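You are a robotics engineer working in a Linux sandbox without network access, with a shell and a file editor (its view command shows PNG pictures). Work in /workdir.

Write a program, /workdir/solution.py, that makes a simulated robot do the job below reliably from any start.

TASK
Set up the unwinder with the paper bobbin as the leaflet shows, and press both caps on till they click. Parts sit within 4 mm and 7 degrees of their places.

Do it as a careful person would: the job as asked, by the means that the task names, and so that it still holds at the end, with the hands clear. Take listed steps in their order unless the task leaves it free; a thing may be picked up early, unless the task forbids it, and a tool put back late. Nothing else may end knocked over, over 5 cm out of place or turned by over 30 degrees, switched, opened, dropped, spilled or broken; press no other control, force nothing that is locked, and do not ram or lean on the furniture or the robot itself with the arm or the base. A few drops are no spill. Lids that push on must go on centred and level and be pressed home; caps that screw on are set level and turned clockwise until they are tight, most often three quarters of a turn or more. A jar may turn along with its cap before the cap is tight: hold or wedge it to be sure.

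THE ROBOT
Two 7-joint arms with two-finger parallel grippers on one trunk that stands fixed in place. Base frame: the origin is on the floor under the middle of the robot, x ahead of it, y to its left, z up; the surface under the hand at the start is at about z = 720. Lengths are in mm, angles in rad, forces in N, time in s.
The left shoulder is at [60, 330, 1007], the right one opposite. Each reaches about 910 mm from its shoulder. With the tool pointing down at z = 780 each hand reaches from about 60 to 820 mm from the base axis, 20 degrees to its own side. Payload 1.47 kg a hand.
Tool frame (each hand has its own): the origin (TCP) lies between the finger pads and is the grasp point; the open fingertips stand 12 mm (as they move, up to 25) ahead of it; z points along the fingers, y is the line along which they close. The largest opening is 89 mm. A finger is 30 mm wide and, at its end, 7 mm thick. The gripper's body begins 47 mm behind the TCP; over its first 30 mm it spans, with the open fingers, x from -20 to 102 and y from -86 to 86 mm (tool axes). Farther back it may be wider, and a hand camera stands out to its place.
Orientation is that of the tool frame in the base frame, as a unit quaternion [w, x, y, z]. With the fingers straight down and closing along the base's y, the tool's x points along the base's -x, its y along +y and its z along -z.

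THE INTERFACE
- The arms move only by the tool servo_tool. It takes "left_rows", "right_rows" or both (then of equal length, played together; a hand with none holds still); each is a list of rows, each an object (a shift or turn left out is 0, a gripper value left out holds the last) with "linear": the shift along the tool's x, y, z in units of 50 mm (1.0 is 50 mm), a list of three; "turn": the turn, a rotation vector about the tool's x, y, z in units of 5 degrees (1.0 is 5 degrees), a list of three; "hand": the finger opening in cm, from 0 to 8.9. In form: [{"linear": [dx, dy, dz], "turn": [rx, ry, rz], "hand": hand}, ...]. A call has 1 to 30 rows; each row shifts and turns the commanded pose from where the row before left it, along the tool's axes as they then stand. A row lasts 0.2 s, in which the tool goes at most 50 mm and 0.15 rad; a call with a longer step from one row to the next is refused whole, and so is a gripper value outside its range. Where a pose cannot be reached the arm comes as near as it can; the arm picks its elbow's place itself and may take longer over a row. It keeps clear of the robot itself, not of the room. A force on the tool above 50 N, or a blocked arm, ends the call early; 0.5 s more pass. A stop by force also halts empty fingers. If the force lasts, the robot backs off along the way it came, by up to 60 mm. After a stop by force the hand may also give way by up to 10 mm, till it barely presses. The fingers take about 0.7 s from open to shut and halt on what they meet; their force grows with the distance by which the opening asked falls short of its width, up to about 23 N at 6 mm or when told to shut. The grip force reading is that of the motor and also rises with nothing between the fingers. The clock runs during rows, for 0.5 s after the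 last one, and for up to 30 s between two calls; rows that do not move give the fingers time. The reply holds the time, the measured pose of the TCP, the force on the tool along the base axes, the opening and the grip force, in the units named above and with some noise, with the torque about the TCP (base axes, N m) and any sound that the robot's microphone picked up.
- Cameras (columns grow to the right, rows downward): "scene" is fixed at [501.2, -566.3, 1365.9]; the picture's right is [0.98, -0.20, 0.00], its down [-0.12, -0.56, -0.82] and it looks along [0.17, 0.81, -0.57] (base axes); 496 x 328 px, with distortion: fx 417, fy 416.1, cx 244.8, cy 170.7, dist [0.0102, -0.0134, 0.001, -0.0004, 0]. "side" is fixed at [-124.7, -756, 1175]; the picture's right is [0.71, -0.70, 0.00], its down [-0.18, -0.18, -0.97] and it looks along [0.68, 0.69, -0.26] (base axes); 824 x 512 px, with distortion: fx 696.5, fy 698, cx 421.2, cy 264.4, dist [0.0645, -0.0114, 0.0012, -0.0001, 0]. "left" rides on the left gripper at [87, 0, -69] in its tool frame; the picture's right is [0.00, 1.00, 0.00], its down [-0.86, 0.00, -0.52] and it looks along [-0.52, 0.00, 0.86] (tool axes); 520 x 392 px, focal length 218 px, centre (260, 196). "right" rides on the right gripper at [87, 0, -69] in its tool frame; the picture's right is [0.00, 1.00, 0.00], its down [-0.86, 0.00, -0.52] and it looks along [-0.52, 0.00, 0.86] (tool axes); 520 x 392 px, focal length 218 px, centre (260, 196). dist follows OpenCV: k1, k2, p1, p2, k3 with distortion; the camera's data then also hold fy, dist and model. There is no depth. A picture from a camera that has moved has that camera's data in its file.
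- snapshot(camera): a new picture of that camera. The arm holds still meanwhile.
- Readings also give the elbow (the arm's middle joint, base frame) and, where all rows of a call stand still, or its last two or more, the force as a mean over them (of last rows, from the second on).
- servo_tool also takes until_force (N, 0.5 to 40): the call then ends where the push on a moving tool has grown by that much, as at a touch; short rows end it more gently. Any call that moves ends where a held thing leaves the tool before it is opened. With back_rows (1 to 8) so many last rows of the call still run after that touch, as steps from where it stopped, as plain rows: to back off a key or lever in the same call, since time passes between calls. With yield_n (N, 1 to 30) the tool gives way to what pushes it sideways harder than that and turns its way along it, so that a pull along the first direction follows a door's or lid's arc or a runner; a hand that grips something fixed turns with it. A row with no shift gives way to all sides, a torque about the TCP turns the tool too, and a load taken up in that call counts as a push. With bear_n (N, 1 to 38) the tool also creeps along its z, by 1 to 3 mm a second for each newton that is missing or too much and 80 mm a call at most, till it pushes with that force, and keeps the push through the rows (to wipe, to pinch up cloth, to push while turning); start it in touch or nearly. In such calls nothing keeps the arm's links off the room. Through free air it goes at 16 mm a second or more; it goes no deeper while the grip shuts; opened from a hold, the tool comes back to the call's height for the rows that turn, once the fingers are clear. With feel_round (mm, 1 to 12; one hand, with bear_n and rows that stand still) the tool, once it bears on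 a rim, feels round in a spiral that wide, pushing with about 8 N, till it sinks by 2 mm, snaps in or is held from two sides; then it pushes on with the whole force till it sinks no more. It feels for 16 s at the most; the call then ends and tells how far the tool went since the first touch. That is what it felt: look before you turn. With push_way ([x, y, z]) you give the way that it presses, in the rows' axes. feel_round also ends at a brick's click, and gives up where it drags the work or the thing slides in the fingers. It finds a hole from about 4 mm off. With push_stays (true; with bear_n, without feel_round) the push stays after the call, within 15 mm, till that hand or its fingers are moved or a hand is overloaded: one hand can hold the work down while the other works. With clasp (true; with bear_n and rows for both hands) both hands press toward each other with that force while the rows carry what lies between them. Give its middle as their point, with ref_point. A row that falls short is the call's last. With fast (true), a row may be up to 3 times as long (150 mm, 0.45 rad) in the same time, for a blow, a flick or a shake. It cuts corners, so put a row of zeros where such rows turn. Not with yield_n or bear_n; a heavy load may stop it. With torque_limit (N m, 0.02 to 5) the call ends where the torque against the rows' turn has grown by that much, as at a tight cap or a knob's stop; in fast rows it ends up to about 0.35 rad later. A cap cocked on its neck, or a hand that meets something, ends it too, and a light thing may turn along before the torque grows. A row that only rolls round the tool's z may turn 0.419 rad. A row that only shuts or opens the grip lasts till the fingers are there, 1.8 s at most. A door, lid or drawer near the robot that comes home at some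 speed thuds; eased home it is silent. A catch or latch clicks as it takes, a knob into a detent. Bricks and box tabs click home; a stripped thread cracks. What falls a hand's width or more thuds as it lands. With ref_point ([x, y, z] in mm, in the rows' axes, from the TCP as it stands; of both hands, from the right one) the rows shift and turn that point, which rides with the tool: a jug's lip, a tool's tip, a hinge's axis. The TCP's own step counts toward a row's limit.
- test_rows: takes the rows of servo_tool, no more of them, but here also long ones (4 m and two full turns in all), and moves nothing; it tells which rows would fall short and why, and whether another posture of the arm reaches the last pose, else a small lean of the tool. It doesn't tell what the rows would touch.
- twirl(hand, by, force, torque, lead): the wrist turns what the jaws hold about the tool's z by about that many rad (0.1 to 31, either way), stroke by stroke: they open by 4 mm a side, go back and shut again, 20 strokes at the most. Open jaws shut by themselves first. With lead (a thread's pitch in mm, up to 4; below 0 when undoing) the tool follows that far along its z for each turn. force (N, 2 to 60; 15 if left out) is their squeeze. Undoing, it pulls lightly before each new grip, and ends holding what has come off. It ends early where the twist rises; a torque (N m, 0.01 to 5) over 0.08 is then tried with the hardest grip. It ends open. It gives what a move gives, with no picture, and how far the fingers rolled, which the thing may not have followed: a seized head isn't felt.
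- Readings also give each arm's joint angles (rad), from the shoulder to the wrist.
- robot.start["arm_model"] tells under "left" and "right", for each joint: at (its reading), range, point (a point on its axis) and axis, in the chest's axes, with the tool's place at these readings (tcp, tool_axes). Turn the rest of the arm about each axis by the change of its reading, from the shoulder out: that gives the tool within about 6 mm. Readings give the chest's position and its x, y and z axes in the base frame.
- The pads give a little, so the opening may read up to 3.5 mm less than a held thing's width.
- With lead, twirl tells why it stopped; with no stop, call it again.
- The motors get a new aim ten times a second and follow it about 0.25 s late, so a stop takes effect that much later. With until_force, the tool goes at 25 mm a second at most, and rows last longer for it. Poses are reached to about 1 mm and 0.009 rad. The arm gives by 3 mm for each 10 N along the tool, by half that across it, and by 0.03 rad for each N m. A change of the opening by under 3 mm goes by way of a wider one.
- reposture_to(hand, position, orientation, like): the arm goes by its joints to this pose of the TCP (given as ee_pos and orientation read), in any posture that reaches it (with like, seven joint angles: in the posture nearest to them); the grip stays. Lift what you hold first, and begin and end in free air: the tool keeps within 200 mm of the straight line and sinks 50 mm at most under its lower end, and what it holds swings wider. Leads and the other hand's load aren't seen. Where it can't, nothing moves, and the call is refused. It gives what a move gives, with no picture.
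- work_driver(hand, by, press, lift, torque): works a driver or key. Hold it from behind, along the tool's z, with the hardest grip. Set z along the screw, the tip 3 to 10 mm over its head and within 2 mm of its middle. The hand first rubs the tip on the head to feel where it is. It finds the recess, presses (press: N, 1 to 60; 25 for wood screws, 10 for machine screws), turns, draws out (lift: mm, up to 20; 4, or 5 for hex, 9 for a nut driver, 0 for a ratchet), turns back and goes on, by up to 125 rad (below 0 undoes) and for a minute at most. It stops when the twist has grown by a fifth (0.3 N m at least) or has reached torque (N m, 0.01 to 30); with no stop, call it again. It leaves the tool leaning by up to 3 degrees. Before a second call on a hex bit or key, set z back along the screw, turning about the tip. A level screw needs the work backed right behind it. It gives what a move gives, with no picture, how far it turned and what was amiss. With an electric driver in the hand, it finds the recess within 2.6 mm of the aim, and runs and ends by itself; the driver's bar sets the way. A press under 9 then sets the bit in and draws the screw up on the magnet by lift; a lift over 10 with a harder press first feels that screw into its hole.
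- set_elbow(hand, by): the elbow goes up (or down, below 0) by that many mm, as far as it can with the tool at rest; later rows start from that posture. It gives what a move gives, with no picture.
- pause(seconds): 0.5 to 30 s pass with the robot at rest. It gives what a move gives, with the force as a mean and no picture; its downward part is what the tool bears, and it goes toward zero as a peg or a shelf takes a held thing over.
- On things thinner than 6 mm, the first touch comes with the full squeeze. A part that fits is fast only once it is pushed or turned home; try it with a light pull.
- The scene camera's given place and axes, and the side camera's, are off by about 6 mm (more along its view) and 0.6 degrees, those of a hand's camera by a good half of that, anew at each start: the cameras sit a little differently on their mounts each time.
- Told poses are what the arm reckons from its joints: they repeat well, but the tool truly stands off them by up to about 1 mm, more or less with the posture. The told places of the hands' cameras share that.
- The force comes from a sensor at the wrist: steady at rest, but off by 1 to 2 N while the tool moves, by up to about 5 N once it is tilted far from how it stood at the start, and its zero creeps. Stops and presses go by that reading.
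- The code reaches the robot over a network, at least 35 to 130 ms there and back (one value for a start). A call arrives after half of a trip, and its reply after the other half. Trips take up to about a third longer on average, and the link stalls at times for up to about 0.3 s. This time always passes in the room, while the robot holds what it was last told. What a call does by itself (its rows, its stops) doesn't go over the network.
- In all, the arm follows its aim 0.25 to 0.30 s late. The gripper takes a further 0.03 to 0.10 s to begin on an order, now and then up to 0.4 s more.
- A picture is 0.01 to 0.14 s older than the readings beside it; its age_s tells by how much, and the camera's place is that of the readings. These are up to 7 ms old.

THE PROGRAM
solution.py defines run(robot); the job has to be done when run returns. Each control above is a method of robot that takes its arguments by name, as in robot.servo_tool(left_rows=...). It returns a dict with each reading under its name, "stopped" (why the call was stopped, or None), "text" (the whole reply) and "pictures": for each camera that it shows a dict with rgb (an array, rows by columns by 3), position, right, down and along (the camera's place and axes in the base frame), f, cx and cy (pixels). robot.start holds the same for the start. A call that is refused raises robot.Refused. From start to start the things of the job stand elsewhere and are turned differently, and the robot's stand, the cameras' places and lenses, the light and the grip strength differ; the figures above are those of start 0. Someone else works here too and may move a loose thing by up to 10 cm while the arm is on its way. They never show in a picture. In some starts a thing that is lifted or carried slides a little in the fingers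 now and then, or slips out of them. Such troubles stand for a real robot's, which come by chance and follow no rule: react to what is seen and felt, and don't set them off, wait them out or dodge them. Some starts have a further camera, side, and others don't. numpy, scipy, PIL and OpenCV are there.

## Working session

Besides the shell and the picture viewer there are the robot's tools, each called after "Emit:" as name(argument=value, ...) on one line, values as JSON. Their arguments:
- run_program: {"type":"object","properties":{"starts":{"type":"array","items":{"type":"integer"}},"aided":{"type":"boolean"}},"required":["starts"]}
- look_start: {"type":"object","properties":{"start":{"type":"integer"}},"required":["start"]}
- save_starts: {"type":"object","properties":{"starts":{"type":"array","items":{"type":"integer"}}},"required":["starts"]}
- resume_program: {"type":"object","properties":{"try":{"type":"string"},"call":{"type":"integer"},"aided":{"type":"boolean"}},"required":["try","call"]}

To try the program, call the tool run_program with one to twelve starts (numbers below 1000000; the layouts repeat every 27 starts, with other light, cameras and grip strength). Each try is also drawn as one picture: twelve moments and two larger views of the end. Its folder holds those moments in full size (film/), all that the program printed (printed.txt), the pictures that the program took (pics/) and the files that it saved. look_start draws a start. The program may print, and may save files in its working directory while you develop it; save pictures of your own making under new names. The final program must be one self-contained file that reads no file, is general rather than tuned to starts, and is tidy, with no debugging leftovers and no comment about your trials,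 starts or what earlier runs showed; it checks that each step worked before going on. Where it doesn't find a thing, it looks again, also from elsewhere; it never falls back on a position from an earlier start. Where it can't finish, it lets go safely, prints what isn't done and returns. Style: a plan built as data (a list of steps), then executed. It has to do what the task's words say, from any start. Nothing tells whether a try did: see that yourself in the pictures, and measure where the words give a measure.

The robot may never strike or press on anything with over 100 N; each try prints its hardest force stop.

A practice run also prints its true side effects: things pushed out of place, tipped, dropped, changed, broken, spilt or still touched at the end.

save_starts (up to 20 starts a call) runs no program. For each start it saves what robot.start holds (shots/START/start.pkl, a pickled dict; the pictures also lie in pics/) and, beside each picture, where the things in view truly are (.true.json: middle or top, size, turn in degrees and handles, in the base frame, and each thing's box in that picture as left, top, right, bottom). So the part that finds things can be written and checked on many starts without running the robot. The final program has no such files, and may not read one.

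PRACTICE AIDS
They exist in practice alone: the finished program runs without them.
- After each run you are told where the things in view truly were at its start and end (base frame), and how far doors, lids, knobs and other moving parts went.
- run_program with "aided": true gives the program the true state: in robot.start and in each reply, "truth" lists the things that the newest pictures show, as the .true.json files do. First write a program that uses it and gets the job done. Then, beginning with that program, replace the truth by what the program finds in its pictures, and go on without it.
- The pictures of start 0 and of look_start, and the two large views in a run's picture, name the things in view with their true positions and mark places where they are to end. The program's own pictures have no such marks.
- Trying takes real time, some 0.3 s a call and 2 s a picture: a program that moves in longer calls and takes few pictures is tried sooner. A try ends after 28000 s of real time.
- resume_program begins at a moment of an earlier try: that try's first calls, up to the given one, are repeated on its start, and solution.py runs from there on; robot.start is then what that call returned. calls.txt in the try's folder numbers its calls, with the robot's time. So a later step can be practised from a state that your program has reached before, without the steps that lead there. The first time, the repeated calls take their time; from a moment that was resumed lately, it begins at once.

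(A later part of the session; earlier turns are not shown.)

```bash
cd /workdir && cat src/c_vision.py
```

```text
# ---------------------------------------------------------------- seeing

SATURATED = math.log(255)


def pixels_at(image, where, how=cv2.INTER_LINEAR):
    where = np.asarray(where, np.float32)
    return cv2.remap(image, where[..., 0], where[..., 1], how, borderMode=cv2.BORDER_REPLICATE)


def colour_of_table(tints, last):
    """The middle of the tints that are like the table's last one. At first the greenest are taken for the table."""
    if last is None:
        purple = tints[:, 0] + tints[:, 1]
        last = np.median(tints[purple <= np.percentile(purple, 25)], axis=0)
    alike = np.abs(tints - last)[:, :2].max(1) < 0.08
    return np.median(tints[alike], axis=0) if alike.sum() > 8000 else last


class View:
    """A hand camera's picture, with the tool's pose and opening at that time."""

    def __init__(self, picture, tool, width, mount=MOUNT, table_colour=None):
        self.tool, self.width, self.mount = tool, width, mount
        self.focal = picture["f"]
        self.centre = np.array([picture["cx"], picture["cy"]]) - 0.5
        self.size = np.array(picture["rgb"].shape[1::-1])
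        rgb = cv2.GaussianBlur(picture["rgb"][..., :3].astype(np.float32), (0, 0), 0.6)
        self.logs = red, green, blue = cv2.split(np.log(rgb + 6))
        self.tint = np.dstack([red - green, blue - green, green])
        gripper = np.zeros(rgb.shape[:2], np.uint8)
        for solid in fingers(width) + PALM:
            corners = carry(inverse(mount), solid.skin)
            corners = self.project(corners[corners[:, 2] > 20]).round().astype(np.int32)
            cv2.fillConvexPoly(gripper, cv2.convexHull(corners), 1)
        self.free = (1 - cv2.dilate(gripper, np.ones((5, 5), np.uint8))).astype(np.float32)
        self.table_colour = colour_of_table(self.tint[self.free > 0], table_colour)
        rgb *= max(1.0, 135 / math.exp(self.table_colour[2]))
        self.channels = rgb @ np.array([[0.3, 0.3, 0.3], [1, -1, 0], [0.5, 0.5, -1]], np.float32).T
        self.maps = {"dark": np.clip(2.2 - 0.45 * np.log(rgb.mean(2) + 10), 0, 1) * 1.5}

    @property
    def camera(self):
        return self.tool @ self.mount

    def project(self, points):
        """Pixels of points given in the camera's frame."""
        return points[..., :2] / np.maximum(points[..., 2:], 1) * self.focal + self.centre

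    def inside(self, where):
        return ((where > 4) & (where < self.size - 5)).all(-1)

    def at_height(self, pixel, z):
        eye = self.camera[:3, 3]
        ray = self.camera[:3, :3] @ np.r_[(pixel - self.centre) / self.focal, 1]
        return eye + ray * (z - eye[2]) / ray[2]

    def odds(self, mean, spread):
        """How well each pixel suits a colour. A channel that is at its limit may truly be higher."""
        redder, bluer, bright = np.float32(mean) + self.table_colour
        red, green, blue = self.logs
        green = np.where(green > SATURATED, np.maximum(green, blue - bluer), green)
        red = np.where(red > SATURATED, np.maximum(red, green + redder), red)
        misses = (red - green - redder, blue - green - bluer, green - bright)
        squares = sum((miss / width) ** 2 for miss, width in zip(misses, spread))
        return (1 + squares / 5) ** -4 / math.sqrt(math.prod(spread))

    def colour(self, name):
        """For each pixel, the chance that it has that colour."""
        if name not in self.maps:
            odds = {other: self.odds(*colour) for other, colour in COLOURS.items()}
            total = sum(odds.values()) + 0.005
            self.maps.update({other: odds[other] / (total - odds.get(ALIKE.get(other), 0)) for other in odds})
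        return self.maps[name]

    def edges(self, where, normals, reach, colour=None, brightness=1.0):
        """How far along each normal the edge lies, and how strong it is.

        With a colour it is where that colour ends, otherwise any change, brightness counting as told.
        """
        steps = np.arange(-reach - 1, reach + 1.01, 0.25)
        lines = where[:, None] + steps[:, None] * normals[:, None]
        along = normals[:, None, ::-1] * (1, -1)
        image = self.channels if colour is None else self.colour(colour)
        profile = sum(pixels_at(image, lines + k * along, cv2.INTER_CUBIC) for k in (-1, 0, 1)) / 3
        change, steps = profile[:, 4:] - profile[:, :-4], steps[2:-2]
        if colour is None:
            change[..., 0] *= np.reshape(brightness, (-1, 1))
            change = np.linalg.norm(change, axis=2)
        else:
            change = 50 * np.maximum(-change, 0)
        peaks = (change[:, 1:-1] >= change[:, :-2]) & (change[:, 1:-1] > change[:, 2:])
        merit = peaks * np.sqrt(change[:, 1:-1]) * np.exp(-0.5 * (steps[1:-1] / reach) ** 2)
        best, rows = merit.argmax(1) + 1, np.arange(len(where))
        before, top, after = (change[rows, best + k] for k in (-1, 0, 1))
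        offset = np.clip(0.5 * (before - after) / np.minimum(before - 2 * top + after, -1e-6), -1, 1)
        return steps[best] + 0.25 * offset, np.where(merit.max(1) > 0, top, 0)


def outline_points(view, solid, seen, spacing):
    """Points of a solid's outline, in its own frame, and their outward normals in the picture.

    seen is the solid's pose in the camera's frame.
    """
    ends = solid.outline(inverse(seen)[:3, 3])
    flat = view.project(carry(seen, ends))
    ways = flat[:, 1] - flat[:, 0]
    lengths = np.clip(np.linalg.norm(ways, axis=1), 1e-6, 900)
    run = np.cumsum(lengths)
    marks = np.arange(spacing / 2, run[-1] if len(run) else 0, spacing)
    i = np.searchsorted(run, marks)
    points = ends[i, 1] + ((run[i] - marks) / lengths[i])[:, None] * (ends[i, 0] - ends[i, 1])
    normals = ways[i, ::-1] * (1, -1) / np.linalg.norm(ways[i], axis=1, keepdims=True)
    outward = flat[i, 0] - flat.mean((0, 1))
    return points, normals * np.sign((outward * normals).sum(1, keepdims=True))


class Outline:
    """Some solids in one view. seen(x) gives their pose in the camera's frame for the unknowns x."""

    def __init__(self, view, solids, colour, seen, others=()):
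        self.view, self.solids, self.colour, self.seen = view, solids, colour, seen
        self.screens = [(solid, inverse(view.mount)) for solid in fingers(view.width) + PALM]
        self.screens += [(solid, inverse(view.camera) @ pose) for solid, pose in others]

    def shown(self, points, screens=()):
        """Which points, given in the camera's frame, nothing hides."""
        keep = self.view.inside(self.view.project(points))
        for solid, pose in [*self.screens, *screens]:
            back = inverse(pose)
            keep &= ~solid.hides(back[:3, 3], carry(back, points), 1.0)
        return keep

    def measure(self, x, reach):
        rough, seen, found = reach > 4, self.seen(x), []
        for solid in self.solids:
            if rough and solid.shiny:
                continue
            points, normals = outline_points(self.view, solid, seen, 2.5)
            keep = self.shown(carry(seen, points), [(other, seen) for other in self.solids if other is not solid])
            found.append(np.c_[points, normals, np.full(len(points), 0.08 if solid.shiny else 0.5)][keep])
        found = np.concatenate(found)
        return found[:, :3], found[:, 3:5], (self.colour if rough else None), found[:, 5]


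class FingerOutline:
    """The open fingers in one view. seen(x) gives the tool's pose in the camera's frame."""

    def __init__(self, view, seen):
        self.view, self.seen = view, seen

    def measure(self, x, reach):
        points, along, out = finger_marks(self.view.width)
        flat, ahead, outside = (self.view.project(carry(self.seen(x), points + d)) for d in (0, along, out))
        normals = (ahead - flat)[:, ::-1] * (1, -1)
        normals *= np.sign(((outside - flat) * normals).sum(1, keepdims=True))
        return points, normals / np.linalg.norm(normals, axis=1, keepdims=True), ("dark" if reach > 3 else None), 1.0


def fit(outlines, start, spread, reaches):
    """Changes the unknowns until the outlines lie on the pictures' edges.

    spread tells how well each is known beforehand. Gives them with the share of points that agree.
    """
    start = np.array(start, float)
    x, pull = start.copy(), (0.6 / np.array(spread, float)) ** 2
    agreeing = []
    for reach in reaches:
        slopes, misses, strengths = [], [], []
        for outline in outlines:
            points, normals, colour, brightness = outline.measure(x, reach)
            if len(points):
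                flat, *moved = (outline.view.project(carry(outline.seen(x + step), points))
                                for step in np.r_[[0 * x], 0.01 * np.eye(len(x))])
                miss, strength = outline.view.edges(flat, normals, reach, colour, brightness)
                slopes.append((((np.array(moved) - flat) * normals).sum(2) / 0.01).T)
                misses.append(miss)
                strengths.append(strength)
        if sum(map(len, misses)) < 10:
            return start, 0.0
        slope, miss, strength = map(np.concatenate, (slopes, misses, strengths))
        step = np.zeros(len(x))
        for scale in (reach, reach / 2, reach / 3, reach / 4):
            weight = np.clip(strength / 8, 0, 1) ** 2 / (1 + ((miss - slope @ step) / scale) ** 2) ** 2
            step = np.linalg.solve(slope.T @ (weight[:, None] * slope) + np.diag(pull),
                                   slope.T @ (weight * miss) - pull * (x - start))
        x = x + step
        agreeing = (np.abs(miss - slope @ step) < 0.8) & (strength > 4)
    return x, float(np.mean(agreeing))


def attitudes(part, widest=90, pitches=(0,)):
    """The yaws and pitches to try in a search for a part."""
    fine = 5 if part.radius > 40 else 9
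    return [(yaw, pitch) for pitch in pitches for yaw in
            (np.arange(-widest, widest + 1, fine) if pitch == 0 else np.arange(0, 360 if pitch < 90 else 1, 3 * fine))]


def search(view, part, level, tiles, turns):
    """Likely poses of a part whose lowest point is at a level, turned by one of the (yaw, pitch) pairs.

    tiles are the middles (x, y) of the 40 mm squares to look in.
    """
    colour = cv2.GaussianBlur(view.colour(part.colour), (0, 0), 1.0)
    soft = cv2.GaussianBlur(view.channels, (0, 0), 0.8) * np.float32([0.7, 1, 1])
    back = inverse(view.camera)
    grid = np.array([(x, y, 0) for x in np.arange(-19, 20, 2.5) for y in np.arange(-19, 20, 2.5)])
    patch = cv2.blur(colour * view.free, (7, 7))
    found = []
    for x, y in tiles:
        probes = view.project(carry(back, grid + (x, y, level + part.radius)))[None]
        if (pixels_at(patch, probes) * view.inside(probes)).max() < 0.2:
            continue
        for yaw, pitch in turns:
            pose = standing(x, y, level + part.height(pitch), yaw, pitch)
            seen = back @ pose
            spacing = (2 * part.radius + part.length) * view.focal / max(seen[2, 3], 50) / 20
            points, normals = outline_points(view, part.solid, seen, spacing)
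            flat = view.project(carry(seen, points) + (grid @ back[:3, :3].T)[:, None])
            shown = view.inside(flat) * pixels_at(view.free, flat)
            inner, core = flat - 2.5 * normals, (flat + flat.mean(1, keepdims=True)) / 2
            step = np.linalg.norm(pixels_at(soft, flat - 1.7 * normals) - pixels_at(soft, flat + 1.7 * normals), axis=2)
            merit = (2 * step / (step + 12) + np.sqrt(pixels_at(colour, core) * pixels_at(colour, inner))) / 3
            merit = (merit * shown).sum(1) / np.maximum(shown.sum(1), 0.75 * len(points))
            found.append((merit.max(), shift(*grid[merit.argmax()]) @ pose))
    poses = []
    for _, pose in sorted(found, key=lambda entry: -entry[0]):
        if len(poses) < 25 and all(apart(pose, other) > 8 or abs(pose[:3, 1] @ other[:3, 1]) < 0.94 for other in poses):
            poses.append(pose)
    return poses


def settle(views, part, pose, others=(), free=False, reaches=(3, 3, 2, 2, 1.5)):
    """The pose of a part that best fits the views near the given one, and how well it fits, up to 1.

    Unless it is free, the part only slides and turns on its level.
    """
    def moved(x):
        return shift(*pose[:3, 3] + x[:3]) @ turn(*x[3:]) @ shift(*-pose[:3, 3]) @ pose

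    outlines = [Outline(view, [part.solid], part.colour, lambda x, back=inverse(view.camera): back @ moved(x), others)
                for view in views]
    x, _ = fit(outlines, np.zeros(6), (8, 8, 4, 8, 8, 15) if free else (8, 8, 0.15, 0.01, 0.01, 15), reaches)
    qualities = sorted(support(outline, x) * filled(outline, part, x) for outline in outlines)
    return moved(x), qualities[-2:][0]


def support(outline, x):
    """How well edges bear an outline out on all of its sides, up to 1."""
    points, normals, _, _ = outline.measure(x, 2)
    if len(points) < 10:
        return 0.0
    miss, strength = outline.view.edges(outline.view.project(carry(outline.seen(x), points)), normals, 2, None, 0.7)
    agreement = strength ** 2 / (strength ** 2 + 25) * np.exp(-0.5 * (miss / 0.8) ** 2)
    main = np.linalg.eigh(normals.T @ normals)[1].T
    weights = np.clip(np.r_[main, -main] @ normals.T - 0.6, 0, 1)
    return float(np.prod((weights @ agreement + 0.03) / (weights.sum(1) + 0.2)) ** 0.35)


def filled(outline, part, x):
    """How well the colour inside a part's outline suits the part, up to 1."""
    points = carry(outline.seen(x), part.filling)
    shown = outline.shown(points)
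    if shown.mean() < 0.25:
        return 0.0
    colour = pixels_at(outline.view.colour(part.colour), outline.view.project(points[shown])[None])
    return min(1.0, float(np.sqrt(colour).mean()) / 0.7)


def locate(view, part, level, tiles, turns, others=()):
    """The distinct poses in which a part may rest on a level, with their fit, the best first."""
    def ranked(guesses, found=()):
        found = [*found, *(settle([view], part, pose, others, free=abs(pose[2, 1]) > 0.1) for pose in guesses)]
        poses = []
        for pose, quality in sorted(found, key=lambda entry: -entry[1]):
            if all(apart(pose, other) > max(25, 0.8 * part.radius) for other, _ in poses):
                poses.append((pose, quality))
        return poses

    first = ranked(search(view, part, level, tiles, turns))
    # A stronger edge near an end face can draw the outline off along the axis.
    return ranked([pose @ shift(y=y) for pose, _ in first[:4] if abs(pose[2, 1]) < 0.1 for y in (-6, 6)], first)


def resting(part, pose, level):
    """The nearest pose in which a part rests on its rim or on a face."""
    x, y, _, yaw, pitch = place_of(pose)
    pitch = 90 * round(pitch / 90)
    return standing(x, y, level + part.height(pitch), yaw, pitch)


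def pin_down(views, part, guesses, others):
    """A part's pose from several views and some guesses at it, and how well it fits, up to 1.

    A pose in which it rests level on the table or a tray is preferred to one that fits about as well.
    """
    found = [settle(views, part, guess, others, True, reaches) for guess in guesses
             for reaches in ((3, 3, 3, 2, 2, 1.5), (9, 6, 4, 3, 2, 2, 1.5))]
    pose, best = max(found, key=lambda entry: entry[1])
    roughs = guesses + [rough for rough, quality in found if quality >= 0.6 * best]
    found = [settle(views, part, resting(part, rough, level), others) for rough in roughs
             for level in (TRAY, TABLE) if apart(resting(part, rough, level), rough) < 6]
    off_level = min(apart(rest, pose) + part.radius * math.dist(rest[:3, 1], pose[:3, 1])
                    for rest in (resting(part, pose, TRAY), resting(part, pose, TABLE)))
    doubtful = off_level < 4 or carry(pose, part.solid.points)[:, 2].min() < TABLE - 2.5
    return max([(pose, (0.45 if doubtful else 0.8) * best), *found], key=lambda entry: entry[1])


def round_about(pose):
    return [pose[:2, 3] + (x, y) for x in (-20, 20) for y in (-20, 20)]


def hollowness(view, part, pose):
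    """How strongly a view speaks for a cap's hole being in its +y face; below zero if it speaks against."""
    eye = carry(inverse(pose), view.camera[:3, 3])
    rings = [[(r * math.cos(angle), math.copysign(part.length / 2, eye[1]), r * math.sin(angle))
              for angle in np.arange(0, 6.2, 0.4)] for r in part.radius * np.array([0.06, 0.16, 0.26, 0.62])]
    flat = view.project(carry(inverse(view.camera) @ pose, rings))
    *middle, rest = pixels_at(view.tint, flat)[..., 2]
    darker = min(np.percentile(np.median(rest) - np.array(middle), 85), 0.6)
    return float((darker - 0.15) * (eye[1] / np.linalg.norm(eye)) ** 3 * pixels_at(view.free, flat).min())


def right_way_round(views, part, pose):
    """The pose, turned end for end if the views show that a cap's hole is in its other face."""
    wrong = part.cap and sum(hollowness(view, part, pose) for view in views) < -0.005
    return pose @ turn(z=180) if wrong else pose


def silhouette(view, solid, pose):
    flat = view.project(carry(inverse(view.camera) @ pose, solid.points))
    mask = np.zeros(view.free.shape, np.uint8)
    return cv2.fillConvexPoly(mask, cv2.convexHull(np.clip(16 * flat, -1e5, 1e5).astype(np.int32)), 1, shift=4)


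def stand_guess(view):
    """The stand's rough place (x, y, z, yaw) from the largest blue patch, or None."""
    blue = view.colour("blue") * view.free
    count, _, stats, middles = cv2.connectedComponentsWithStats((blue > 0.5).astype(np.uint8))
    if count < 2 or stats[1:, 4].max() < 600:
        return None
    middle = view.at_height(middles[1 + stats[1:, 4].argmax()], TABLE + 30)
    gain = (blue - 0.4) * view.free

    def merit(place):
        return gain[sum(silhouette(view, solid, standing(*place)) for solid in STAND_BODY) > 0].sum()

    def climb(place):
        for size in (8, 4, 2, 1):
            steps = [sign * size * axis for axis in np.eye(4)[[0, 1, 3]] for sign in (-1, 1)]
            while merit(better := max((place + step for step in steps), key=merit)) > merit(place):
                place = better
        return place

    return max((climb(np.array([middle[0] + 25, middle[1] - 20, TABLE, yaw])) for yaw in (-40, 0, 40)), key=merit)


def calibrate(views, place):
    """The stand's place and the camera's true mount from several views of the stand and the fingers."""
    outlines = []
    for view in views:
        outlines.append(FingerOutline(view, lambda x: inverse(MOUNT @ nudge(x[4:]))))
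        outlines.append(Outline(view, STAND, "blue", lambda x, tool=view.tool:
                                inverse(tool @ MOUNT @ nudge(x[4:])) @ standing(*x[:4])))
    x, share = fit(outlines, np.r_[place, np.zeros(6)], (30, 30, 0.4, 10, 2, 2, 3, 0.12, 0.12, 0.12),
                   (16, 16, 12, 8, 6, 4, 3, 2, 2, 2))
    return x[:4], MOUNT @ nudge(x[4:]), share


def wall_beside(view, stand):
    """The y at which the table ends on the left of the stand, or as far as it is seen."""
    ys = np.arange(stand[1, 3] + 100, stand[1, 3] + 800, 4)
    points = np.array([(x, y, TABLE) for y in ys for x in stand[0, 3] + np.arange(-120, 180, 10)])
    flat = view.project(carry(inverse(view.camera), points)).reshape(len(ys), -1, 2)
    green = (pixels_at(view.colour("green"), flat) * view.inside(flat)).mean(1)
    return float(ys[np.cumsum(green - 0.3).argmax()])


def refit(view, part, pose, spread, starts, others=()):
    """A part's pose near the given one, tried from several nudges of it, and how well it fits, up to 1."""
    outline = Outline(view, [part.solid], part.colour, lambda x: inverse(view.camera) @ pose @ nudge(x), others)
    found = []
    for start in starts:
        x, _ = fit([outline], start, spread, (4, 4, 3, 2, 2, 1.5))
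        found.append((support(outline, x) * filled(outline, part, x), x))
    quality, x = max(found, key=lambda entry: entry[0] / (1 + np.abs(entry[1]).sum() / 100))
    return pose @ nudge(x), quality


def seen_in_hand(view, part, expected, on_faces, others):
    """The pose of a held part that may have slid from the expected one, and how well it fits, up to 1."""
    if on_faces:
        pace = min(5.5, part.radius / 5)
        slides = [(pace * x, 0, pace * z, 0, 0, 0) for x in range(-3, 4) for z in range(-3, 2)]
        return refit(view, part, expected, (3, 0.5, 3, 1, 0.01, 1), [np.zeros(6), *slides], others)
    tips, spread = ((0,), 0.3) if part.cap else ((-20, -10, 0, 10, 20), 4)
    slides = [(0, y, z, tip, 0, 0) for y in (-4, 0, 4) for z in (-9, -6, -3, 0) for tip in tips]
    seen, quality = refit(view, part, expected, (0.4, 3, 3, spread, 0.01, 1), slides, others)
    # One view tells distance poorly, and a part does not slide along its level axis.
    ray, axis = (seen - view.camera)[:3, 3], expected[:3, 1]
    return shift(*-ray * ((seen - expected)[:3, 3] @ axis) / (ray @ axis)) @ seen, quality


def bare_spots(view, spots, radius, part, pose):
    """The spots (x, y) round which nothing but the table is seen, or a part that lies flat on it."""
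    bare = view.colour("green") * view.free
    if apart(resting(part, pose, TABLE), pose) < 2:
        bare = np.maximum(bare, cv2.dilate(silhouette(view, part.solid, pose), np.ones((7, 7), np.uint8)))
    disc = np.array([(r * math.cos(angle), r * math.sin(angle), TABLE)
                     for r in np.linspace(0, radius, 6) for angle in np.arange(0, 6.3, 0.2)])
    flat = view.project(carry(inverse(view.camera), [disc + (x, y, 0) for x, y in spots]))
    shares = (pixels_at(bare, flat) * view.inside(flat) > 0.3).mean(1)
    return [spot for spot, share in zip(spots, shares) if share > 0.985]
```

```bash
cd /workdir && cat src/d_arm.py
```

```text
# ---------------------------------------------------------------- the arms

DOWN = turn(x=180)


def facing(tilt, yaw=0.0):
    """The tool's turn with the camera on the far side and the fingers tilted away from the robot."""
    return turn(z=yaw) @ turn(y=-tilt) @ DOWN


def looking(target, distance, tool_turn):
    """The tool's pose with which the camera looks at a point from that far."""
    return shift(*np.subtract(target, carry(tool_turn @ MOUNT, (0, 0, distance)))) @ tool_turn


def bearing(tool):
    """The tool's turn as a tilt away from straight down (about x and y) and a twist of the wrist."""
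    axis = np.cross((0, 0, -1), tool[:3, 2])
    tilt = axis * math.degrees(math.atan2(np.linalg.norm(axis), -tool[2, 2])) / max(np.linalg.norm(axis), 1e-9)
    return np.r_[tilt[:2], place_of(turn(*-tilt) @ tool @ DOWN)[3]]


def handy(tool):
    """Whether the fingers point downward and the wrist is well short of the end of its twist."""
    return tool[2, 2] < -0.33 and abs(bearing(tool)[2]) < 140


def halfway(a, b):
    """The pose between two tool poses, on the side on which the wrist can twist from one to the other."""
    x, y, twist = (bearing(a) + bearing(b)) / 2
    return shift(*(a + b)[:3, 3] / 2) @ turn(x, y) @ turn(z=twist) @ DOWN


def raised(pose, z):
    return shift(z=max(0.0, z - pose[2, 3])) @ pose


class Linkage:
    """An arm's joints, as the robot describes them."""

    def __init__(self, start, side):
        model = start["arm_model"][side]
        chest, tool = shift(*start["chest position"]), shift(*model["tcp"])
        chest[:3, :3] = Rotation.from_matrix(np.transpose(start["chest axes"])).as_matrix()
        tool[:3, :3] = Rotation.from_matrix(np.transpose(model["tool_axes"])).as_matrix()
        self.at, self.limits, self.tool = np.array(model["at"]), np.array(model["range"]), chest @ tool
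        self.points = carry(chest, model["point"])
        self.axes = np.array(model["axis"]) @ chest[:3, :3].T
        self.wall = math.inf        # the y of a wall on its left

    def forward(self, joints):
        """The tool's pose, how it changes with each joint, and where the joints are."""
        pose, points, axes = np.eye(4), [], []
        for point, axis, angle in zip(self.points, self.axes, np.degrees(joints - self.at)):
            points.append(carry(pose, point))
            axes.append(pose[:3, :3] @ axis)
            pose = pose @ shift(*point) @ turn(*axis * angle) @ shift(*-point)
        tool = pose @ self.tool
        return tool, np.c_[np.cross(axes, tool[:3, 3] - points) / 300, axes].T, np.array(points)

    def spans(self, pose):
        """Whether the arm is long enough for a pose."""
        x, y, z = carry(inverse(self.tool), self.points[5])
        length = sum(math.dist(self.points[3], self.points[k]) for k in (1, 5)) + math.hypot(x, y)
        return math.dist(carry(pose, (0, 0, z)), self.points[1]) < length

    def solve(self, pose):
        """Joint angles for a pose, with the elbow up, and the arm's play there: 0 if it is out of reach."""
        x, y, _ = pose[:3, 3] - self.points[0]
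        joints = np.array([math.atan2(y, x) * self.axes[0, 2], 0.6, 0, 1.4, 0, 1.0, 0])
        low, high = self.limits.T
        for count in range(60):
            tool, slopes, points = self.forward(joints)
            miss = np.r_[(pose - tool)[:3, 3] / 300, tool[:3, :3] @ np.radians(turn_between(tool, pose))]
            undo = slopes.T @ np.linalg.inv(slopes @ slopes.T + (1e-4 + 0.02 * miss @ miss) * np.eye(6))
            twist = joints * (0, 0, 0.5, 0, 0.25, 0, 0.1) * (count < 40)
            change = undo @ miss - (np.eye(7) - undo @ slopes) @ twist
            joints = np.clip(joints + change / max(1, np.abs(change).max() / 0.4), low, high)
            if np.abs(change).max() < 1e-3:
                break
        if np.linalg.norm(miss) > 0.005:
            return joints, 0.0
        stretch = np.linalg.svd(slopes, compute_uv=False)[-1]
        # Short of the table the wall is not seen, and a sill or a frame may stand out of it.
        room = self.wall - np.where(points[:, 0] > 450, 85, 165) - points[:, 1]
        return joints, float(min(stretch / 0.2, np.r_[joints - low, high - joints].min() / 0.4, room.min() / 20))

    def play(self, *poses):
        """The least play at some poses, up to 1."""
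        least = 1.0
        for pose in poses:
            least = min(least, self.solve(pose)[1]) if least > 0 else 0.0
        return least


class Arm:
    """One arm with its gripper and camera. aim is the pose that it was last told to take."""

    def __init__(self, robot, side):
        self.robot, self.side = robot, side
        self.linkage = Linkage(robot.start, side)
        self.mount, self.table_colour = MOUNT, None
        self.stand = None       # the stand's pose as this arm finds it
        self.clicked = False
        self.read(robot.start)
        self.aim = self.pose

    def read(self, reply):
        w, x, y, z = reply[f"{self.side}_orientation"]
        self.pose = shift(*reply[f"{self.side}_ee_pos"])
        self.pose[:3, :3] = Rotation.from_quat([x, y, z, w]).as_matrix()
        self.force = np.array(reply[f"{self.side}_ft_force"])
        self.width = reply[f"{self.side}_gripper_width"]
        self.elbow = np.array(reply[f"{self.side}_elbow"])
        self.joints = np.array(reply[f"{self.side}_joint angles"])  #dbg
        self.stopped = reply["stopped"]
        self.clicked |= any(line.startswith("heard") and ("snap" in line or "click" in line)
                            for line in reply["text"].splitlines())
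        log_reply(self, reply)  #dbg

    def order(self, control, **arguments):
        try:
            self.read(control(**arguments))
        except self.robot.Refused as refusal:
            raise Refused(f"the {self.side} arm refused: {refusal}") from refusal

    def line(self, poses, step):
        """Poses at most a step apart on straight lines from the aim through the given ones."""
        return [pose for start, goal in zip([self.aim, *poses], poses) for pose in between(start, goal, step)]

    def play(self, path, opening=None, **options):
        """Takes one row to each pose. Tells whether the arm got through without a stop."""
        for first in range(0, len(path), 30):
            poses = [self.aim] + path[first:first + 30]
            rows = [{"linear": ((inverse(a) @ b)[:3, 3] / 50).tolist(), "turn": (turn_between(a, b) / 5).tolist()}
                    for a, b in zip(poses, poses[1:])]
            if opening is not None and first == 0:
                rows[0]["hand"] = min(opening, OPEN) / 10
            self.order(self.robot.servo_tool, **{f"{self.side}_rows": rows}, **options)
            self.aim = self.pose if self.stopped else poses[-1]
            if self.stopped:
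                if "left the tool" in self.stopped:
                    self.rest()
                    self.aim = self.pose
                    raise Lost("it slipped out of the fingers")
                return False
        return True

    def move(self, *poses, step=35.0, opening=None):
        """Goes through free air on straight lines and comes to rest."""
        goal = poses[-1]
        if not self.play(self.line(poses, step) + [goal] * 2, opening):
            raise Trouble(f"the {self.side} arm was {self.stopped}")
        if apart(self.pose, goal) > 2.5: note('not arrived', self.pose[:3, 3] - goal[:3, 3], turn_between(self.pose, goal))  #dbg
        if apart(self.pose, goal) > 8 or np.linalg.norm(turn_between(self.pose, goal)) > 5:
            self.ease_off()
            self.aim = self.pose
            raise Trouble(f"the {self.side} arm did not get where it was sent")

    def ease_off(self):
        """Takes the aim back to where the hand is, so that it presses on nothing."""
        self.play(self.line([self.pose], 35) + [self.pose])

    def overhead(self, pose, z):
        """The pose raised to that height, and drawn in toward the shoulder if it is out of reach there."""
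        above = raised(pose, z)
        inward = np.r_[self.linkage.points[0, :2] - pose[:2, 3], 0]
        options = [shift(*inward * share) @ above for share in np.arange(0, 0.25, 0.025)]
        return next((option for option in options if self.linkage.play(option) > 0.5), above)

    def swing(self, pose):
        """Goes by the joints to a pose high in free air, and takes the elbow-up posture there."""
        x, y, z, w = Rotation.from_matrix(pose[:3, :3]).as_quat().tolist()
        try:
            self.order(self.robot.reposture_to, hand=self.side, position=pose[:3, 3].tolist(), orientation=[w, x, y, z],
                       like=self.linkage.solve(pose)[0].tolist())
        except Refused:
            note('refused')  #dbg
            self.move(pose)
        self.aim = self.pose if self.stopped else pose
        if self.stopped:
            raise Trouble(f"the {self.side} arm was {self.stopped}")

    def lift_elbow(self):
        """Brings the elbow back up if it has sunk toward the trunk."""
        if self.elbow[2] < self.linkage.points[0, 2] + 50:
            with suppress(Refused):
                self.order(self.robot.set_elbow, hand=self.side, by=300)
            self.aim = self.pose

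    def feel(self, pose, force, step=1.0):
        """Creeps toward a pose till it meets that force, and eases off. Gives how far short of the pose it ends.

        The arm is soft: to press with a force, it must aim about 1 mm past the touch for each N.
        """
        if self.play(self.line([pose], step) + [pose], until_force=force) and apart(self.pose, pose) > 2:
            self.ease_off()
        return apart(self.pose, pose)

    def along(self, distance):
        """The aim, moved along the shafts."""
        return shift(*self.stand[:3, 1] * distance) @ self.aim

    def push(self, distance, force, step):
        return self.feel(self.along(distance), force, step)

    def rest(self):
        self.play([self.aim] * 3)

    def grip(self, opening):
        self.play([self.aim], opening)

    def retreat(self, distance):
        self.move(self.aim @ shift(z=-distance), step=10)

    def look(self):
        picture = self.robot.snapshot(camera=self.side)
        log_view(self, picture)  #dbg
        view = View(picture["pictures"][self.side], self.pose, self.width, self.mount, self.table_colour)
        self.table_colour = view.table_colour
        return view
```

```bash
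cd /workdir && cat src/e_plan.py
```

```text
# ---------------------------------------------------------------- grips
# A grip is given in the part's frame, with the tool coming from +z.

SIDEWAYS = turn(z=-90) @ DOWN
ALL_ROUND = tuple(range(0, 360, 20))


@dataclass(frozen=True, eq=False)
class Grip:
    pose: np.ndarray
    width: float
    tilts: tuple = (0,)     # the turns about the part's axis with which it may be picked, the best first
    slack: float = 12.0     # the fingers come that much wider
    floor: float = 4.0      # and keep that far above what the part lies on
    pitch: float = 0.0      # a part that is put down is let go at that pitch
    skew: tuple = (0,) * 6  # the nudge that the fingers give the part as they shut
    shut: float = 0.0       # the opening that they are told to take
    sink: float = 0.0       # they go that much lower first, or press as far as the soft arm gives

    @property
    def on_faces(self):
        return abs(self.pose[1, 1]) > 0.9

    @property
    def back_off(self):
        """How far the opened fingers go back along the part's axis before they are drawn away."""
        return 0.0 if self.on_faces else 12.0

    @property
    def for_flat(self):
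        """Whether it is meant for a part that lies on its +y face."""
        return self.tilts is ALL_ROUND


def corner(y, z, lean, width):
    """The tool's pose astride the y axis, leaning along it, with the fingertips' leading corners at (y, z)."""
    return shift(0, y, z) @ turn(x=lean) @ SIDEWAYS @ shift(16, 0, -fingertip(width))


def by_faces(part, clear):
    """The fingers on a part's two faces, their tips that far from its axis."""
    tilts = (25, 35, 15, 45, 5, 55, -5, -15, -25, -35)
    return Grip(shift(z=clear + fingertip(part.length)) @ DOWN, part.length, tilts, slack=20)


def by_rim(part, inset):
    """The fingers across a part's diameter, that far back from the face that goes on first."""
    grips = []
    for lean, tilt in sorted(product((0, 5, 10, 15, 20, 25), (0, 8, 15, 25)), key=lambda pair: pair[0] + 1.5 * pair[1]):
        dip = 32 * math.sin(math.radians(lean))
        depth = min(13.0, part.radius - 5 - dip - (part.radius + 13) * math.sin(math.radians(tilt)))
        if depth + dip * min(part.length / 64, 0.5) >= 2.5:
            pose = corner(part.length / 2 - inset, -depth, lean, 2 * part.radius)
            grips.append(Grip(pose, 2 * part.radius, tuple(dict.fromkeys((tilt, -tilt)))))
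    return grips + from_flat(part, inset)


def from_flat(part, inset, leans=(45, 55, 35), pitch=0):
    """The fingers across the diameter of a part that lies on its face, their corners that far above the table."""
    width = 2 * part.radius
    return [Grip(corner(part.length / 2 - inset, 0, lean, width), width, ALL_ROUND, floor=0.5, pitch=pitch)
            for lean in leans]


def by_wall(part, lean, side, pitch):
    """One finger on the rim of a wide part that lies on its face, and the other with its corner in the bore.

    In a narrow bore the squeeze is light, since a hard one would wedge the corner out.
    """
    half = 0.27 * part.bore
    inner, slope = math.sqrt(part.bore ** 2 / 4 - half ** 2), math.radians(2 * lean)
    width = part.radius - inner
    pose = corner(half * math.sin(slope) - part.length / 2, -half * math.cos(slope), lean, width)
    return Grip(shift(x=side * (inner + width / 2 + 1)) @ pose, width, ALL_ROUND, slack=0.45 * part.bore, floor=1.0,
                pitch=pitch, shut=part.radius - 0.68 * part.bore, sink=2.0)


def astride(part, width, pose, depth, tilt, skew, floor):
    """The grip with the fingertips that far past a pose, or as far as the floor allows. None if it has no hold.

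    skew is the turn, about that pose, that the fingers give the part as they shut.
    """
    pivot = carry(turn(y=-tilt), pose[:3, 3])
    skew = (*pivot - carry(turn(*skew), pivot), *skew)
    turned, pose = nudge(skew) @ turn(y=-tilt), pose @ shift(z=depth - fingertip(width))
    up = (turned @ pose)[2, :3] * (1, 0, 1)
    for slack in np.arange(8, min(45, OPEN - width), 4):
        x, _, z = up / (up @ up) * max(0, floor - part.radius - lowest(turned @ pose, width + slack))
        if abs(x) > 13 or depth + z < 2.5:
            return None
        if gap(fingers(width + slack) + PALM, turned @ pose @ shift(x, 0, z), [(part.solid, np.eye(4))]) > 3.5:
            return Grip(pose @ shift(x, 0, z), width, (tilt,), slack, 2.0, skew=skew)
    return None


@lru_cache
def for_moving(part):
    """Grips from all sides that serve to move a part that stands or leans on its rim, the plainest first."""
    wide, options = part.radius > 40, []
    for floor, shallow, skew, slope in product((2.5,) if wide else (2.5, 10.5), (0, 1), (0, -15, 15, -30, 30),
                                               (-20, 0, 15, 30, 42, 52, 60, 67)):
        depth, effort = 6 if shallow else 12, 40 * shallow + abs(skew) + abs(slope - 10) / 2 + 3 * floor
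        height = part.radius - 18 + 6 * shallow if wide else 0.55 * part.radius * shallow
        for cant, side in product((0, -18, 18), (0, -40, 40, -75, 75) if wide else (0,)):
            on_faces = shift(*carry(turn(y=side), (0, 0, height))) @ DOWN
            options.append((effort + abs(cant) + abs(side) / 5,
                            astride(part, part.length, on_faces, depth, slope, (cant, 0, skew), floor)))
        on_rim = shift(y=shallow * (part.length / 2 - 3)) @ turn(x=-slope) @ SIDEWAYS
        options += [(effort + abs(tilt), astride(part, 2 * part.radius, on_rim, depth, tilt, (0, 0, skew), floor))
                    for tilt in (0, -15, 15, -30, 30)]
    return [grip for _, grip in sorted(options, key=lambda entry: entry[0]) if grip is not None]


def for_raising(part):
    """Grips that serve to turn a part that lies on its face on to its rim, and others that only move it."""
    if part.radius > 40:
        return [by_wall(part, lean, side, pitch) for lean, pitch in ((45, 0), (35, 0), (60, -90)) for side in (1, -1)]
    grips = []
    for lean, pitch in ((55, 20), (45, 15)) if part.length > part.radius else ():
        back, down = 32 * math.cos(math.radians(lean)), 32 * math.sin(math.radians(lean))
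        z = down - part.radius + (2.5 - (1 + back) * math.sin(math.radians(pitch))) / math.cos(math.radians(pitch))
        pose = corner(part.length / 2 - 1, z, lean, 2 * part.radius)
        grips.append(Grip(pose, 2 * part.radius, ALL_ROUND, floor=-1.0, pitch=-pitch))
    return grips + from_flat(part, 2.0, (75, 60, 45, 33, 23), -90)


# ---------------------------------------------------------------- the plan

@dataclass(frozen=True, eq=False)
class Step:
    """Puts a part on a shaft. seat is the y, in the stand's frame, where its leading face belongs."""
    part: Part
    shaft: Shaft
    seat: float
    grips: list
    side: str               # the arm of choice, and the side of the stand where the part waits
    short: float = 0.0      # fingers on its faces must stop that far before the seat
    regrip: Grip = None     # they go on from there with this grip; without one they push it home

    def place(self, face):
        """The part's pose in the stand's frame with its leading face at that y."""
        return shift(self.shaft.x, face - self.part.length / 2, self.shaft.z)

    @property
    def ledges(self):
        """The y of each edge that the held part has to get over."""
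        if self.part is BOBBIN:
            return [self.seat - HUB.length]
        return [y for y in (self.shaft.tip, self.shaft.step) if y < self.seat - self.short - 4]


PLAN = [
    Step(DISC, AXLE, 0.0, [by_faces(DISC, 9.0), *from_flat(DISC, 1.5)], "left", 16.0, by_faces(DISC, 15.5)),
    Step(FLANGE, AXLE, -9.0, [by_faces(FLANGE, 28.0)], "left"),
    Step(HUB, AXLE, -18.0, by_rim(HUB, 8.0), "right"),
    Step(BOBBIN, AXLE, -18.0, [by_faces(BOBBIN, 23.0)], "right", 17.0),
    Step(FLANGE, AXLE, -63.0, [by_faces(FLANGE, 28.0)], "left", 13.0),
    Step(AXLE_CAP, AXLE, -74.2, by_rim(AXLE_CAP, 3.0), "right"),
    Step(ROLLER, PIN, -9.4, by_rim(ROLLER, 15.0), "left"),
    Step(PIN_CAP, PIN, -72.2, by_rim(PIN_CAP, 2.0), "right"),
]
BEFORE_TIP = 7.0
HOVER = 70.0
RETREAT = 60.0
MARGINS = (3.0, -3.0)   # the room that the hand needs at a pick: as a rule, and where it has to feel its way in
VANTAGES = ((0, 31), (35, 31), (0, 62), (-35, 31), (55, 31), (0, 0), (35, 55), (-35, 55), (35, 5), (-35, 5),
            (-55, 31), (55, 55), (68, 31), (55, 5))     # slants and tilts of the tool for a close look


# ---------------------------------------------------------------- finding a way

@dataclass(eq=False)
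class Loose:
    """A part that is not yet put on. Unless it is known, the pose is only where it last was."""
    part: Part
    pose: np.ndarray
    known: bool = True
    doubted: bool = False   # something else may have been taken for it, so a search covers the whole bench

    @property
    def flat(self):
        return abs(self.pose[2, 1]) > 0.7

    @property
    def ends(self):
        """Its pose with either face leading: first a cap's open face, else the one that looks most toward +y."""
        ends = [standing(*place_of(self.pose @ turn(z=half))) for half in (0, 180)]
        return ends if self.part.cap else sorted(ends, key=lambda pose: -pose[1, 1])

    @property
    def bottom(self):
        return carry(self.pose, self.part.solid.points)[:, 2].min()

    @property
    def aloft(self):
        return self.bottom > TRAY + 15


@dataclass
class Way:
    """How one arm picks a part and where it takes it: on to its shaft, or to a spot on the table."""
    arm: Arm
    thing: Loose
    place: np.ndarray           # the part's pose, turned as the grip needs it
    grip: Grip
    out: np.ndarray = None      # the shift that takes it out from under whatever is above it
    roll: float = 0.0           # its turn about the shaft
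    spot: np.ndarray = None     # the part's pose where it is let go on the table, turned as the grip needs it
    rest: np.ndarray = None     # and the thing's pose once it has come to rest there

    @property
    def tool(self):
        return self.place @ self.grip.pose

    @property
    def opening(self):
        return self.grip.width + self.grip.slack


def choose(options):
    """Of (play, option) pairs, the first with full play, else the one with the most."""
    best = (0.0, None)
    for entry in options:
        best = max(best, entry, key=lambda entry: entry[0])
        if best[0] >= 1:
            break
    return best if best[0] > 0.2 else (0.0, None)


class Bench:
    """What is known to stand on the bench, and the planning round it."""

    def __init__(self, stand, wall):
        self.stand, self.wall = stand, wall
        self.mounted = []       # the steps that are done
        self.loose = []
        self.tried = []         # the ways that ended in trouble or only moved a part
        self.margin = MARGINS[0]

    def fixed(self):
        return ([(solid, self.stand) for solid in STAND]
                + [(step.part.solid, self.stand @ step.place(step.seat)) for step in self.mounted])

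    def lying(self, *but):
        return [(thing.part.solid, thing.pose) for thing in self.loose if thing.known and thing not in but]

    def obstacles(self, *but):
        return self.fixed() + self.lying(*but)

    def is_vacant(self, part, pose):
        """Whether a part could be there, rather than it being something that is known already."""
        return all(solid.distance(carry(inverse(place) @ pose, part.filling)).min() > -2
                   for solid, place in self.obstacles())

    def in_sight(self, part, pose, eye):
        points = carry(pose, part.filling)
        hidden = [solid.hides(carry(inverse(place), eye), carry(inverse(place), points), 0)
                  for solid, place in self.obstacles() if apart(place, pose) > 8]
        return np.any(hidden, axis=0).mean() < 0.4

    def is_open(self, arm, tool, obstacles, opening=OPEN):
        """Whether the empty hand can come down to a pose with room to spare."""
        return (lowest(tool, opening) > TABLE + 50 and arm.linkage.play(tool) > 0.5
                and all(self.room(shift(z=z) @ tool, opening, obstacles) > 20 for z in (0, 50, 100)))

    def vantages(self, arm, part, pose):
        """Tool poses from which a part can be seen, each from another side and as near as there is room for."""
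        obstacles = self.obstacles() + [(part.solid, pose)]
        for slant, tilt in VANTAGES:
            tools = (looking(pose[:3, 3], distance + part.radius, turn(x=slant) @ facing(tilt))
                     for distance in (200, 250, 310))
            yield from islice((tool for tool in tools if self.in_sight(part, pose, (tool @ MOUNT)[:3, 3])
                               and self.is_open(arm, tool, obstacles)), 1)

    def is_across(self, arm, tool):
        """Whether a pose is so far over that the other arm may be in the way."""
        return tool[1, 3] < -80 if arm.side == "left" else tool[1, 3] > self.stand[1, 3] + 80

    def room(self, tool, opening, obstacles):
        """How far the hand keeps from the obstacles and from the wall."""
        solids = fingers(opening) + BODY
        reach = max(carry(tool, hand_points(opening))[:, 1].max(), carry(tool, (0, 0, -250))[1] + 80)
        return min(gap(solids, tool, obstacles), self.wall - 15 - reach)

    def pick_play(self, way):
        """The arm's play at a pick, up to 1; 0 if the hand has no room there."""
        tool, obstacles = way.tool, self.obstacles(way.thing)
        hover = tool @ shift(z=-HOVER)
        floor = min(TRAY, way.thing.bottom) + way.grip.floor
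        if not (handy(tool) and way.arm.linkage.spans(tool) and lowest(tool, way.opening) > floor):
            return 0.0
        poses = [tool, *between(tool, hover, 15), shift(z=40) @ hover, shift(z=80) @ hover]
        if any(self.room(pose, way.opening, obstacles) < (self.margin if apart(pose, tool) < 45 else 3)
               for pose in poses):
            return 0.0
        play = way.arm.linkage.play(tool, hover)
        way.out = self.way_out(way) if play > 0 else None
        if way.out is None:
            return 0.0
        tried = [other.tool for other in self.tried if other.arm is way.arm and apart(other.place, way.place) < 10]
        doubts = (self.is_across(way.arm, tool) + max(0, len(tried) - 1)
                  + sum(np.linalg.norm(turn_between(tool, other)) < (28 if way.thing.flat else 4) for other in tried))
        return play * (0.88 if way.thing.flat else 0.75) ** doubts

    def picks(self, arm, thing, grip, ends):
        """The best way to pick a part with a grip, with its play."""
        ways = [Way(arm, thing, end @ nudge(grip.skew) @ turn(y=-tilt), grip) for end in ends for tilt in grip.tilts
                if (end[2, 1] < -0.7 if grip.for_flat else abs(end[2, 1]) < 0.95)]
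        ways.sort(key=lambda way: abs(bearing(way.tool)[2]) if grip.for_flat else 0)
        return choose((self.pick_play(way), way) for way in ways)

    def put_play(self, way, step, obstacles):
        """The arm's play along the shaft; 0 if the hand or the part has no room there."""
        grip, short = way.grip, step.short * way.grip.on_faces
        if step.regrip and grip.on_faces:
            grip, short = step.regrip, 0
        first, last = (self.stand @ step.place(face) @ turn(y=-way.roll)
                       for face in (step.shaft.tip - BEFORE_TIP, step.seat - short))
        start, end = first @ way.grip.pose, last @ grip.pose
        out = last @ shift(y=-grip.back_off) @ grip.pose
        away = out @ shift(z=-RETREAT)
        tools = [start, *between(start, last @ way.grip.pose, 40)[:-1], end, *between(out, away, 12),
                 *between(away, shift(z=90) @ away, 30)]
        least_opening = grip.width + (2.5 if grip.on_faces else 6)
        if (gap([step.part.solid], first, obstacles) < 5 or lowest(start, grip.width + 6) < TABLE + 25
                or any(self.room(tool, grip.width + 6, obstacles) < 5 for tool in tools)
                or any(self.room(tool, least_opening, self.fixed()) < 1 for tool in tools)):
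            return 0.0
        return way.arm.linkage.play(start, end)

    def direct(self, arms, step, thing):
        """A way to take a part straight to its shaft, or None."""
        def options():
            ends = thing.ends[:1] if step.part.cap else thing.ends
            for end, arm, grip in product(ends, sorted(arms, key=lambda arm: arm.side != step.side), step.grips):
                play, way = self.picks(arm, thing, grip, [end])
                if way is not None:
                    puts = [replace(way, roll=roll) for roll in (25, 35, 15, 45, 55, 65, 75)]
                    later, way = choose((self.put_play(put, step, self.lying(thing)), put) for put in puts)
                    yield min(play, later), way

        return choose(options())[1]

    def would_serve(self, arms, step, thing, moved, pose):
        """Whether a thing would have a direct way if it, or another one, were moved to a pose."""
        before, moved.pose = moved.pose, pose
        way = self.direct(arms, step, thing)
        moved.pose = before
        return way is not None

    def picks_to_move(self, arms, thing):
        picks = []
        for grip, arm in product(for_moving(thing.part) + for_raising(thing.part), arms):
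            picks.append(self.picks(arm, thing, grip, thing.ends))
            if sum(play for play, _ in picks) > 10:
                break
        return [way for _, way in sorted(picks, key=lambda entry: -entry[0])[:8] if way is not None]

    def puts(self, way, spots):
        """The ways to go on from a pick to one of the spots (x, y)."""
        part, obstacles, pitch = way.thing.part, self.obstacles(way.thing), way.grip.pitch
        rolls = (25, 0) if way.grip.on_faces and part.radius > 40 else dict.fromkeys((0, way.grip.tilts[0]))
        back = turn(z=180 if way.place[:3, 1] @ way.thing.pose[:3, 1] < 0 else 0)
        for (x, y), yaw, roll in product(spots, (0, 180, -30, 150, 30, 210, -60, 120, 60, 240, -90, 90), rolls):
            spot = standing(x, y, TABLE + part.height(pitch), yaw, pitch) @ turn(y=-roll)
            tool = spot @ way.grip.pose
            if (handy(tool) and not self.is_across(way.arm, tool)
                    and lowest(tool, way.opening) > TABLE + 1 and gap([part.solid], spot, obstacles) > 20
                    and all(self.room(pose, way.opening, obstacles) > 20 for pose in (tool, tool @ shift(z=-70)))
                    and way.arm.linkage.play(tool, shift(z=80) @ tool) > 0.6):
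                yield replace(way, spot=spot, rest=resting(part, spot @ back, TABLE))

    def aside(self, picks, spots, serves):
        """A way to put a part down at one of the spots such that serves(its pose there) holds, or None."""
        ways = (way for pick in picks for way in islice(self.puts(pick, spots), 0, 30, 3))
        return next((way for way in ways if serves(way.rest)), None)

    def way_out(self, way):
        """The shift, if any is needed, after which a picked part can be lifted straight up. None if there is none."""
        tool, held, obstacles = way.tool, inverse(way.grip.pose), self.obstacles(way.thing)
        solids = [way.thing.part.solid]
        least = min(2.0, gap(solids, way.place, obstacles) - 2)
        headings = (-tool[:3, 2] * (1, 1, 0.3), np.array([0, -1, 0.1]), np.array([-1, 0, 0.1]))
        for distance, heading in [(0, headings[0]), *product((30, 60, 90), headings)]:
            out = shift(*heading * distance / np.linalg.norm(heading))
            poses = between(tool, out @ tool, 15) + between(out @ tool, shift(z=120) @ out @ tool, 20)
            if all(gap(solids, pose @ held, obstacles) > least
                   and self.room(pose, way.grip.width, obstacles) > self.margin - 1 for pose in poses):
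                return out
        return None

    def route(self, arm, part, held, start, goal):
        """The corners of the lowest way between two tool poses on which the hand and its part keep clear."""
        obstacles = self.obstacles()

        def at(tool, underside):
            bottom = min(carry(tool @ held, part.solid.points)[:, 2].min(), lowest(tool, arm.width))
            return arm.overhead(tool, tool[2, 3] + underside - bottom)

        def clear(tool):
            margin = min(15, 3 + min(apart(tool, start), apart(tool, goal)) / 4)
            return min(gap([part.solid], tool @ held, obstacles), self.room(tool, arm.width, obstacles)) > margin

        for underside in np.arange(TRAY + 45, TRAY + 200, 12):
            corners = [at(tool, underside) for tool in (start, halfway(start, goal), goal)]
            if all(clear(tool) for a, b in zip(corners, corners[1:]) for tool in between(a, b, 20)):
                break
        return corners
```

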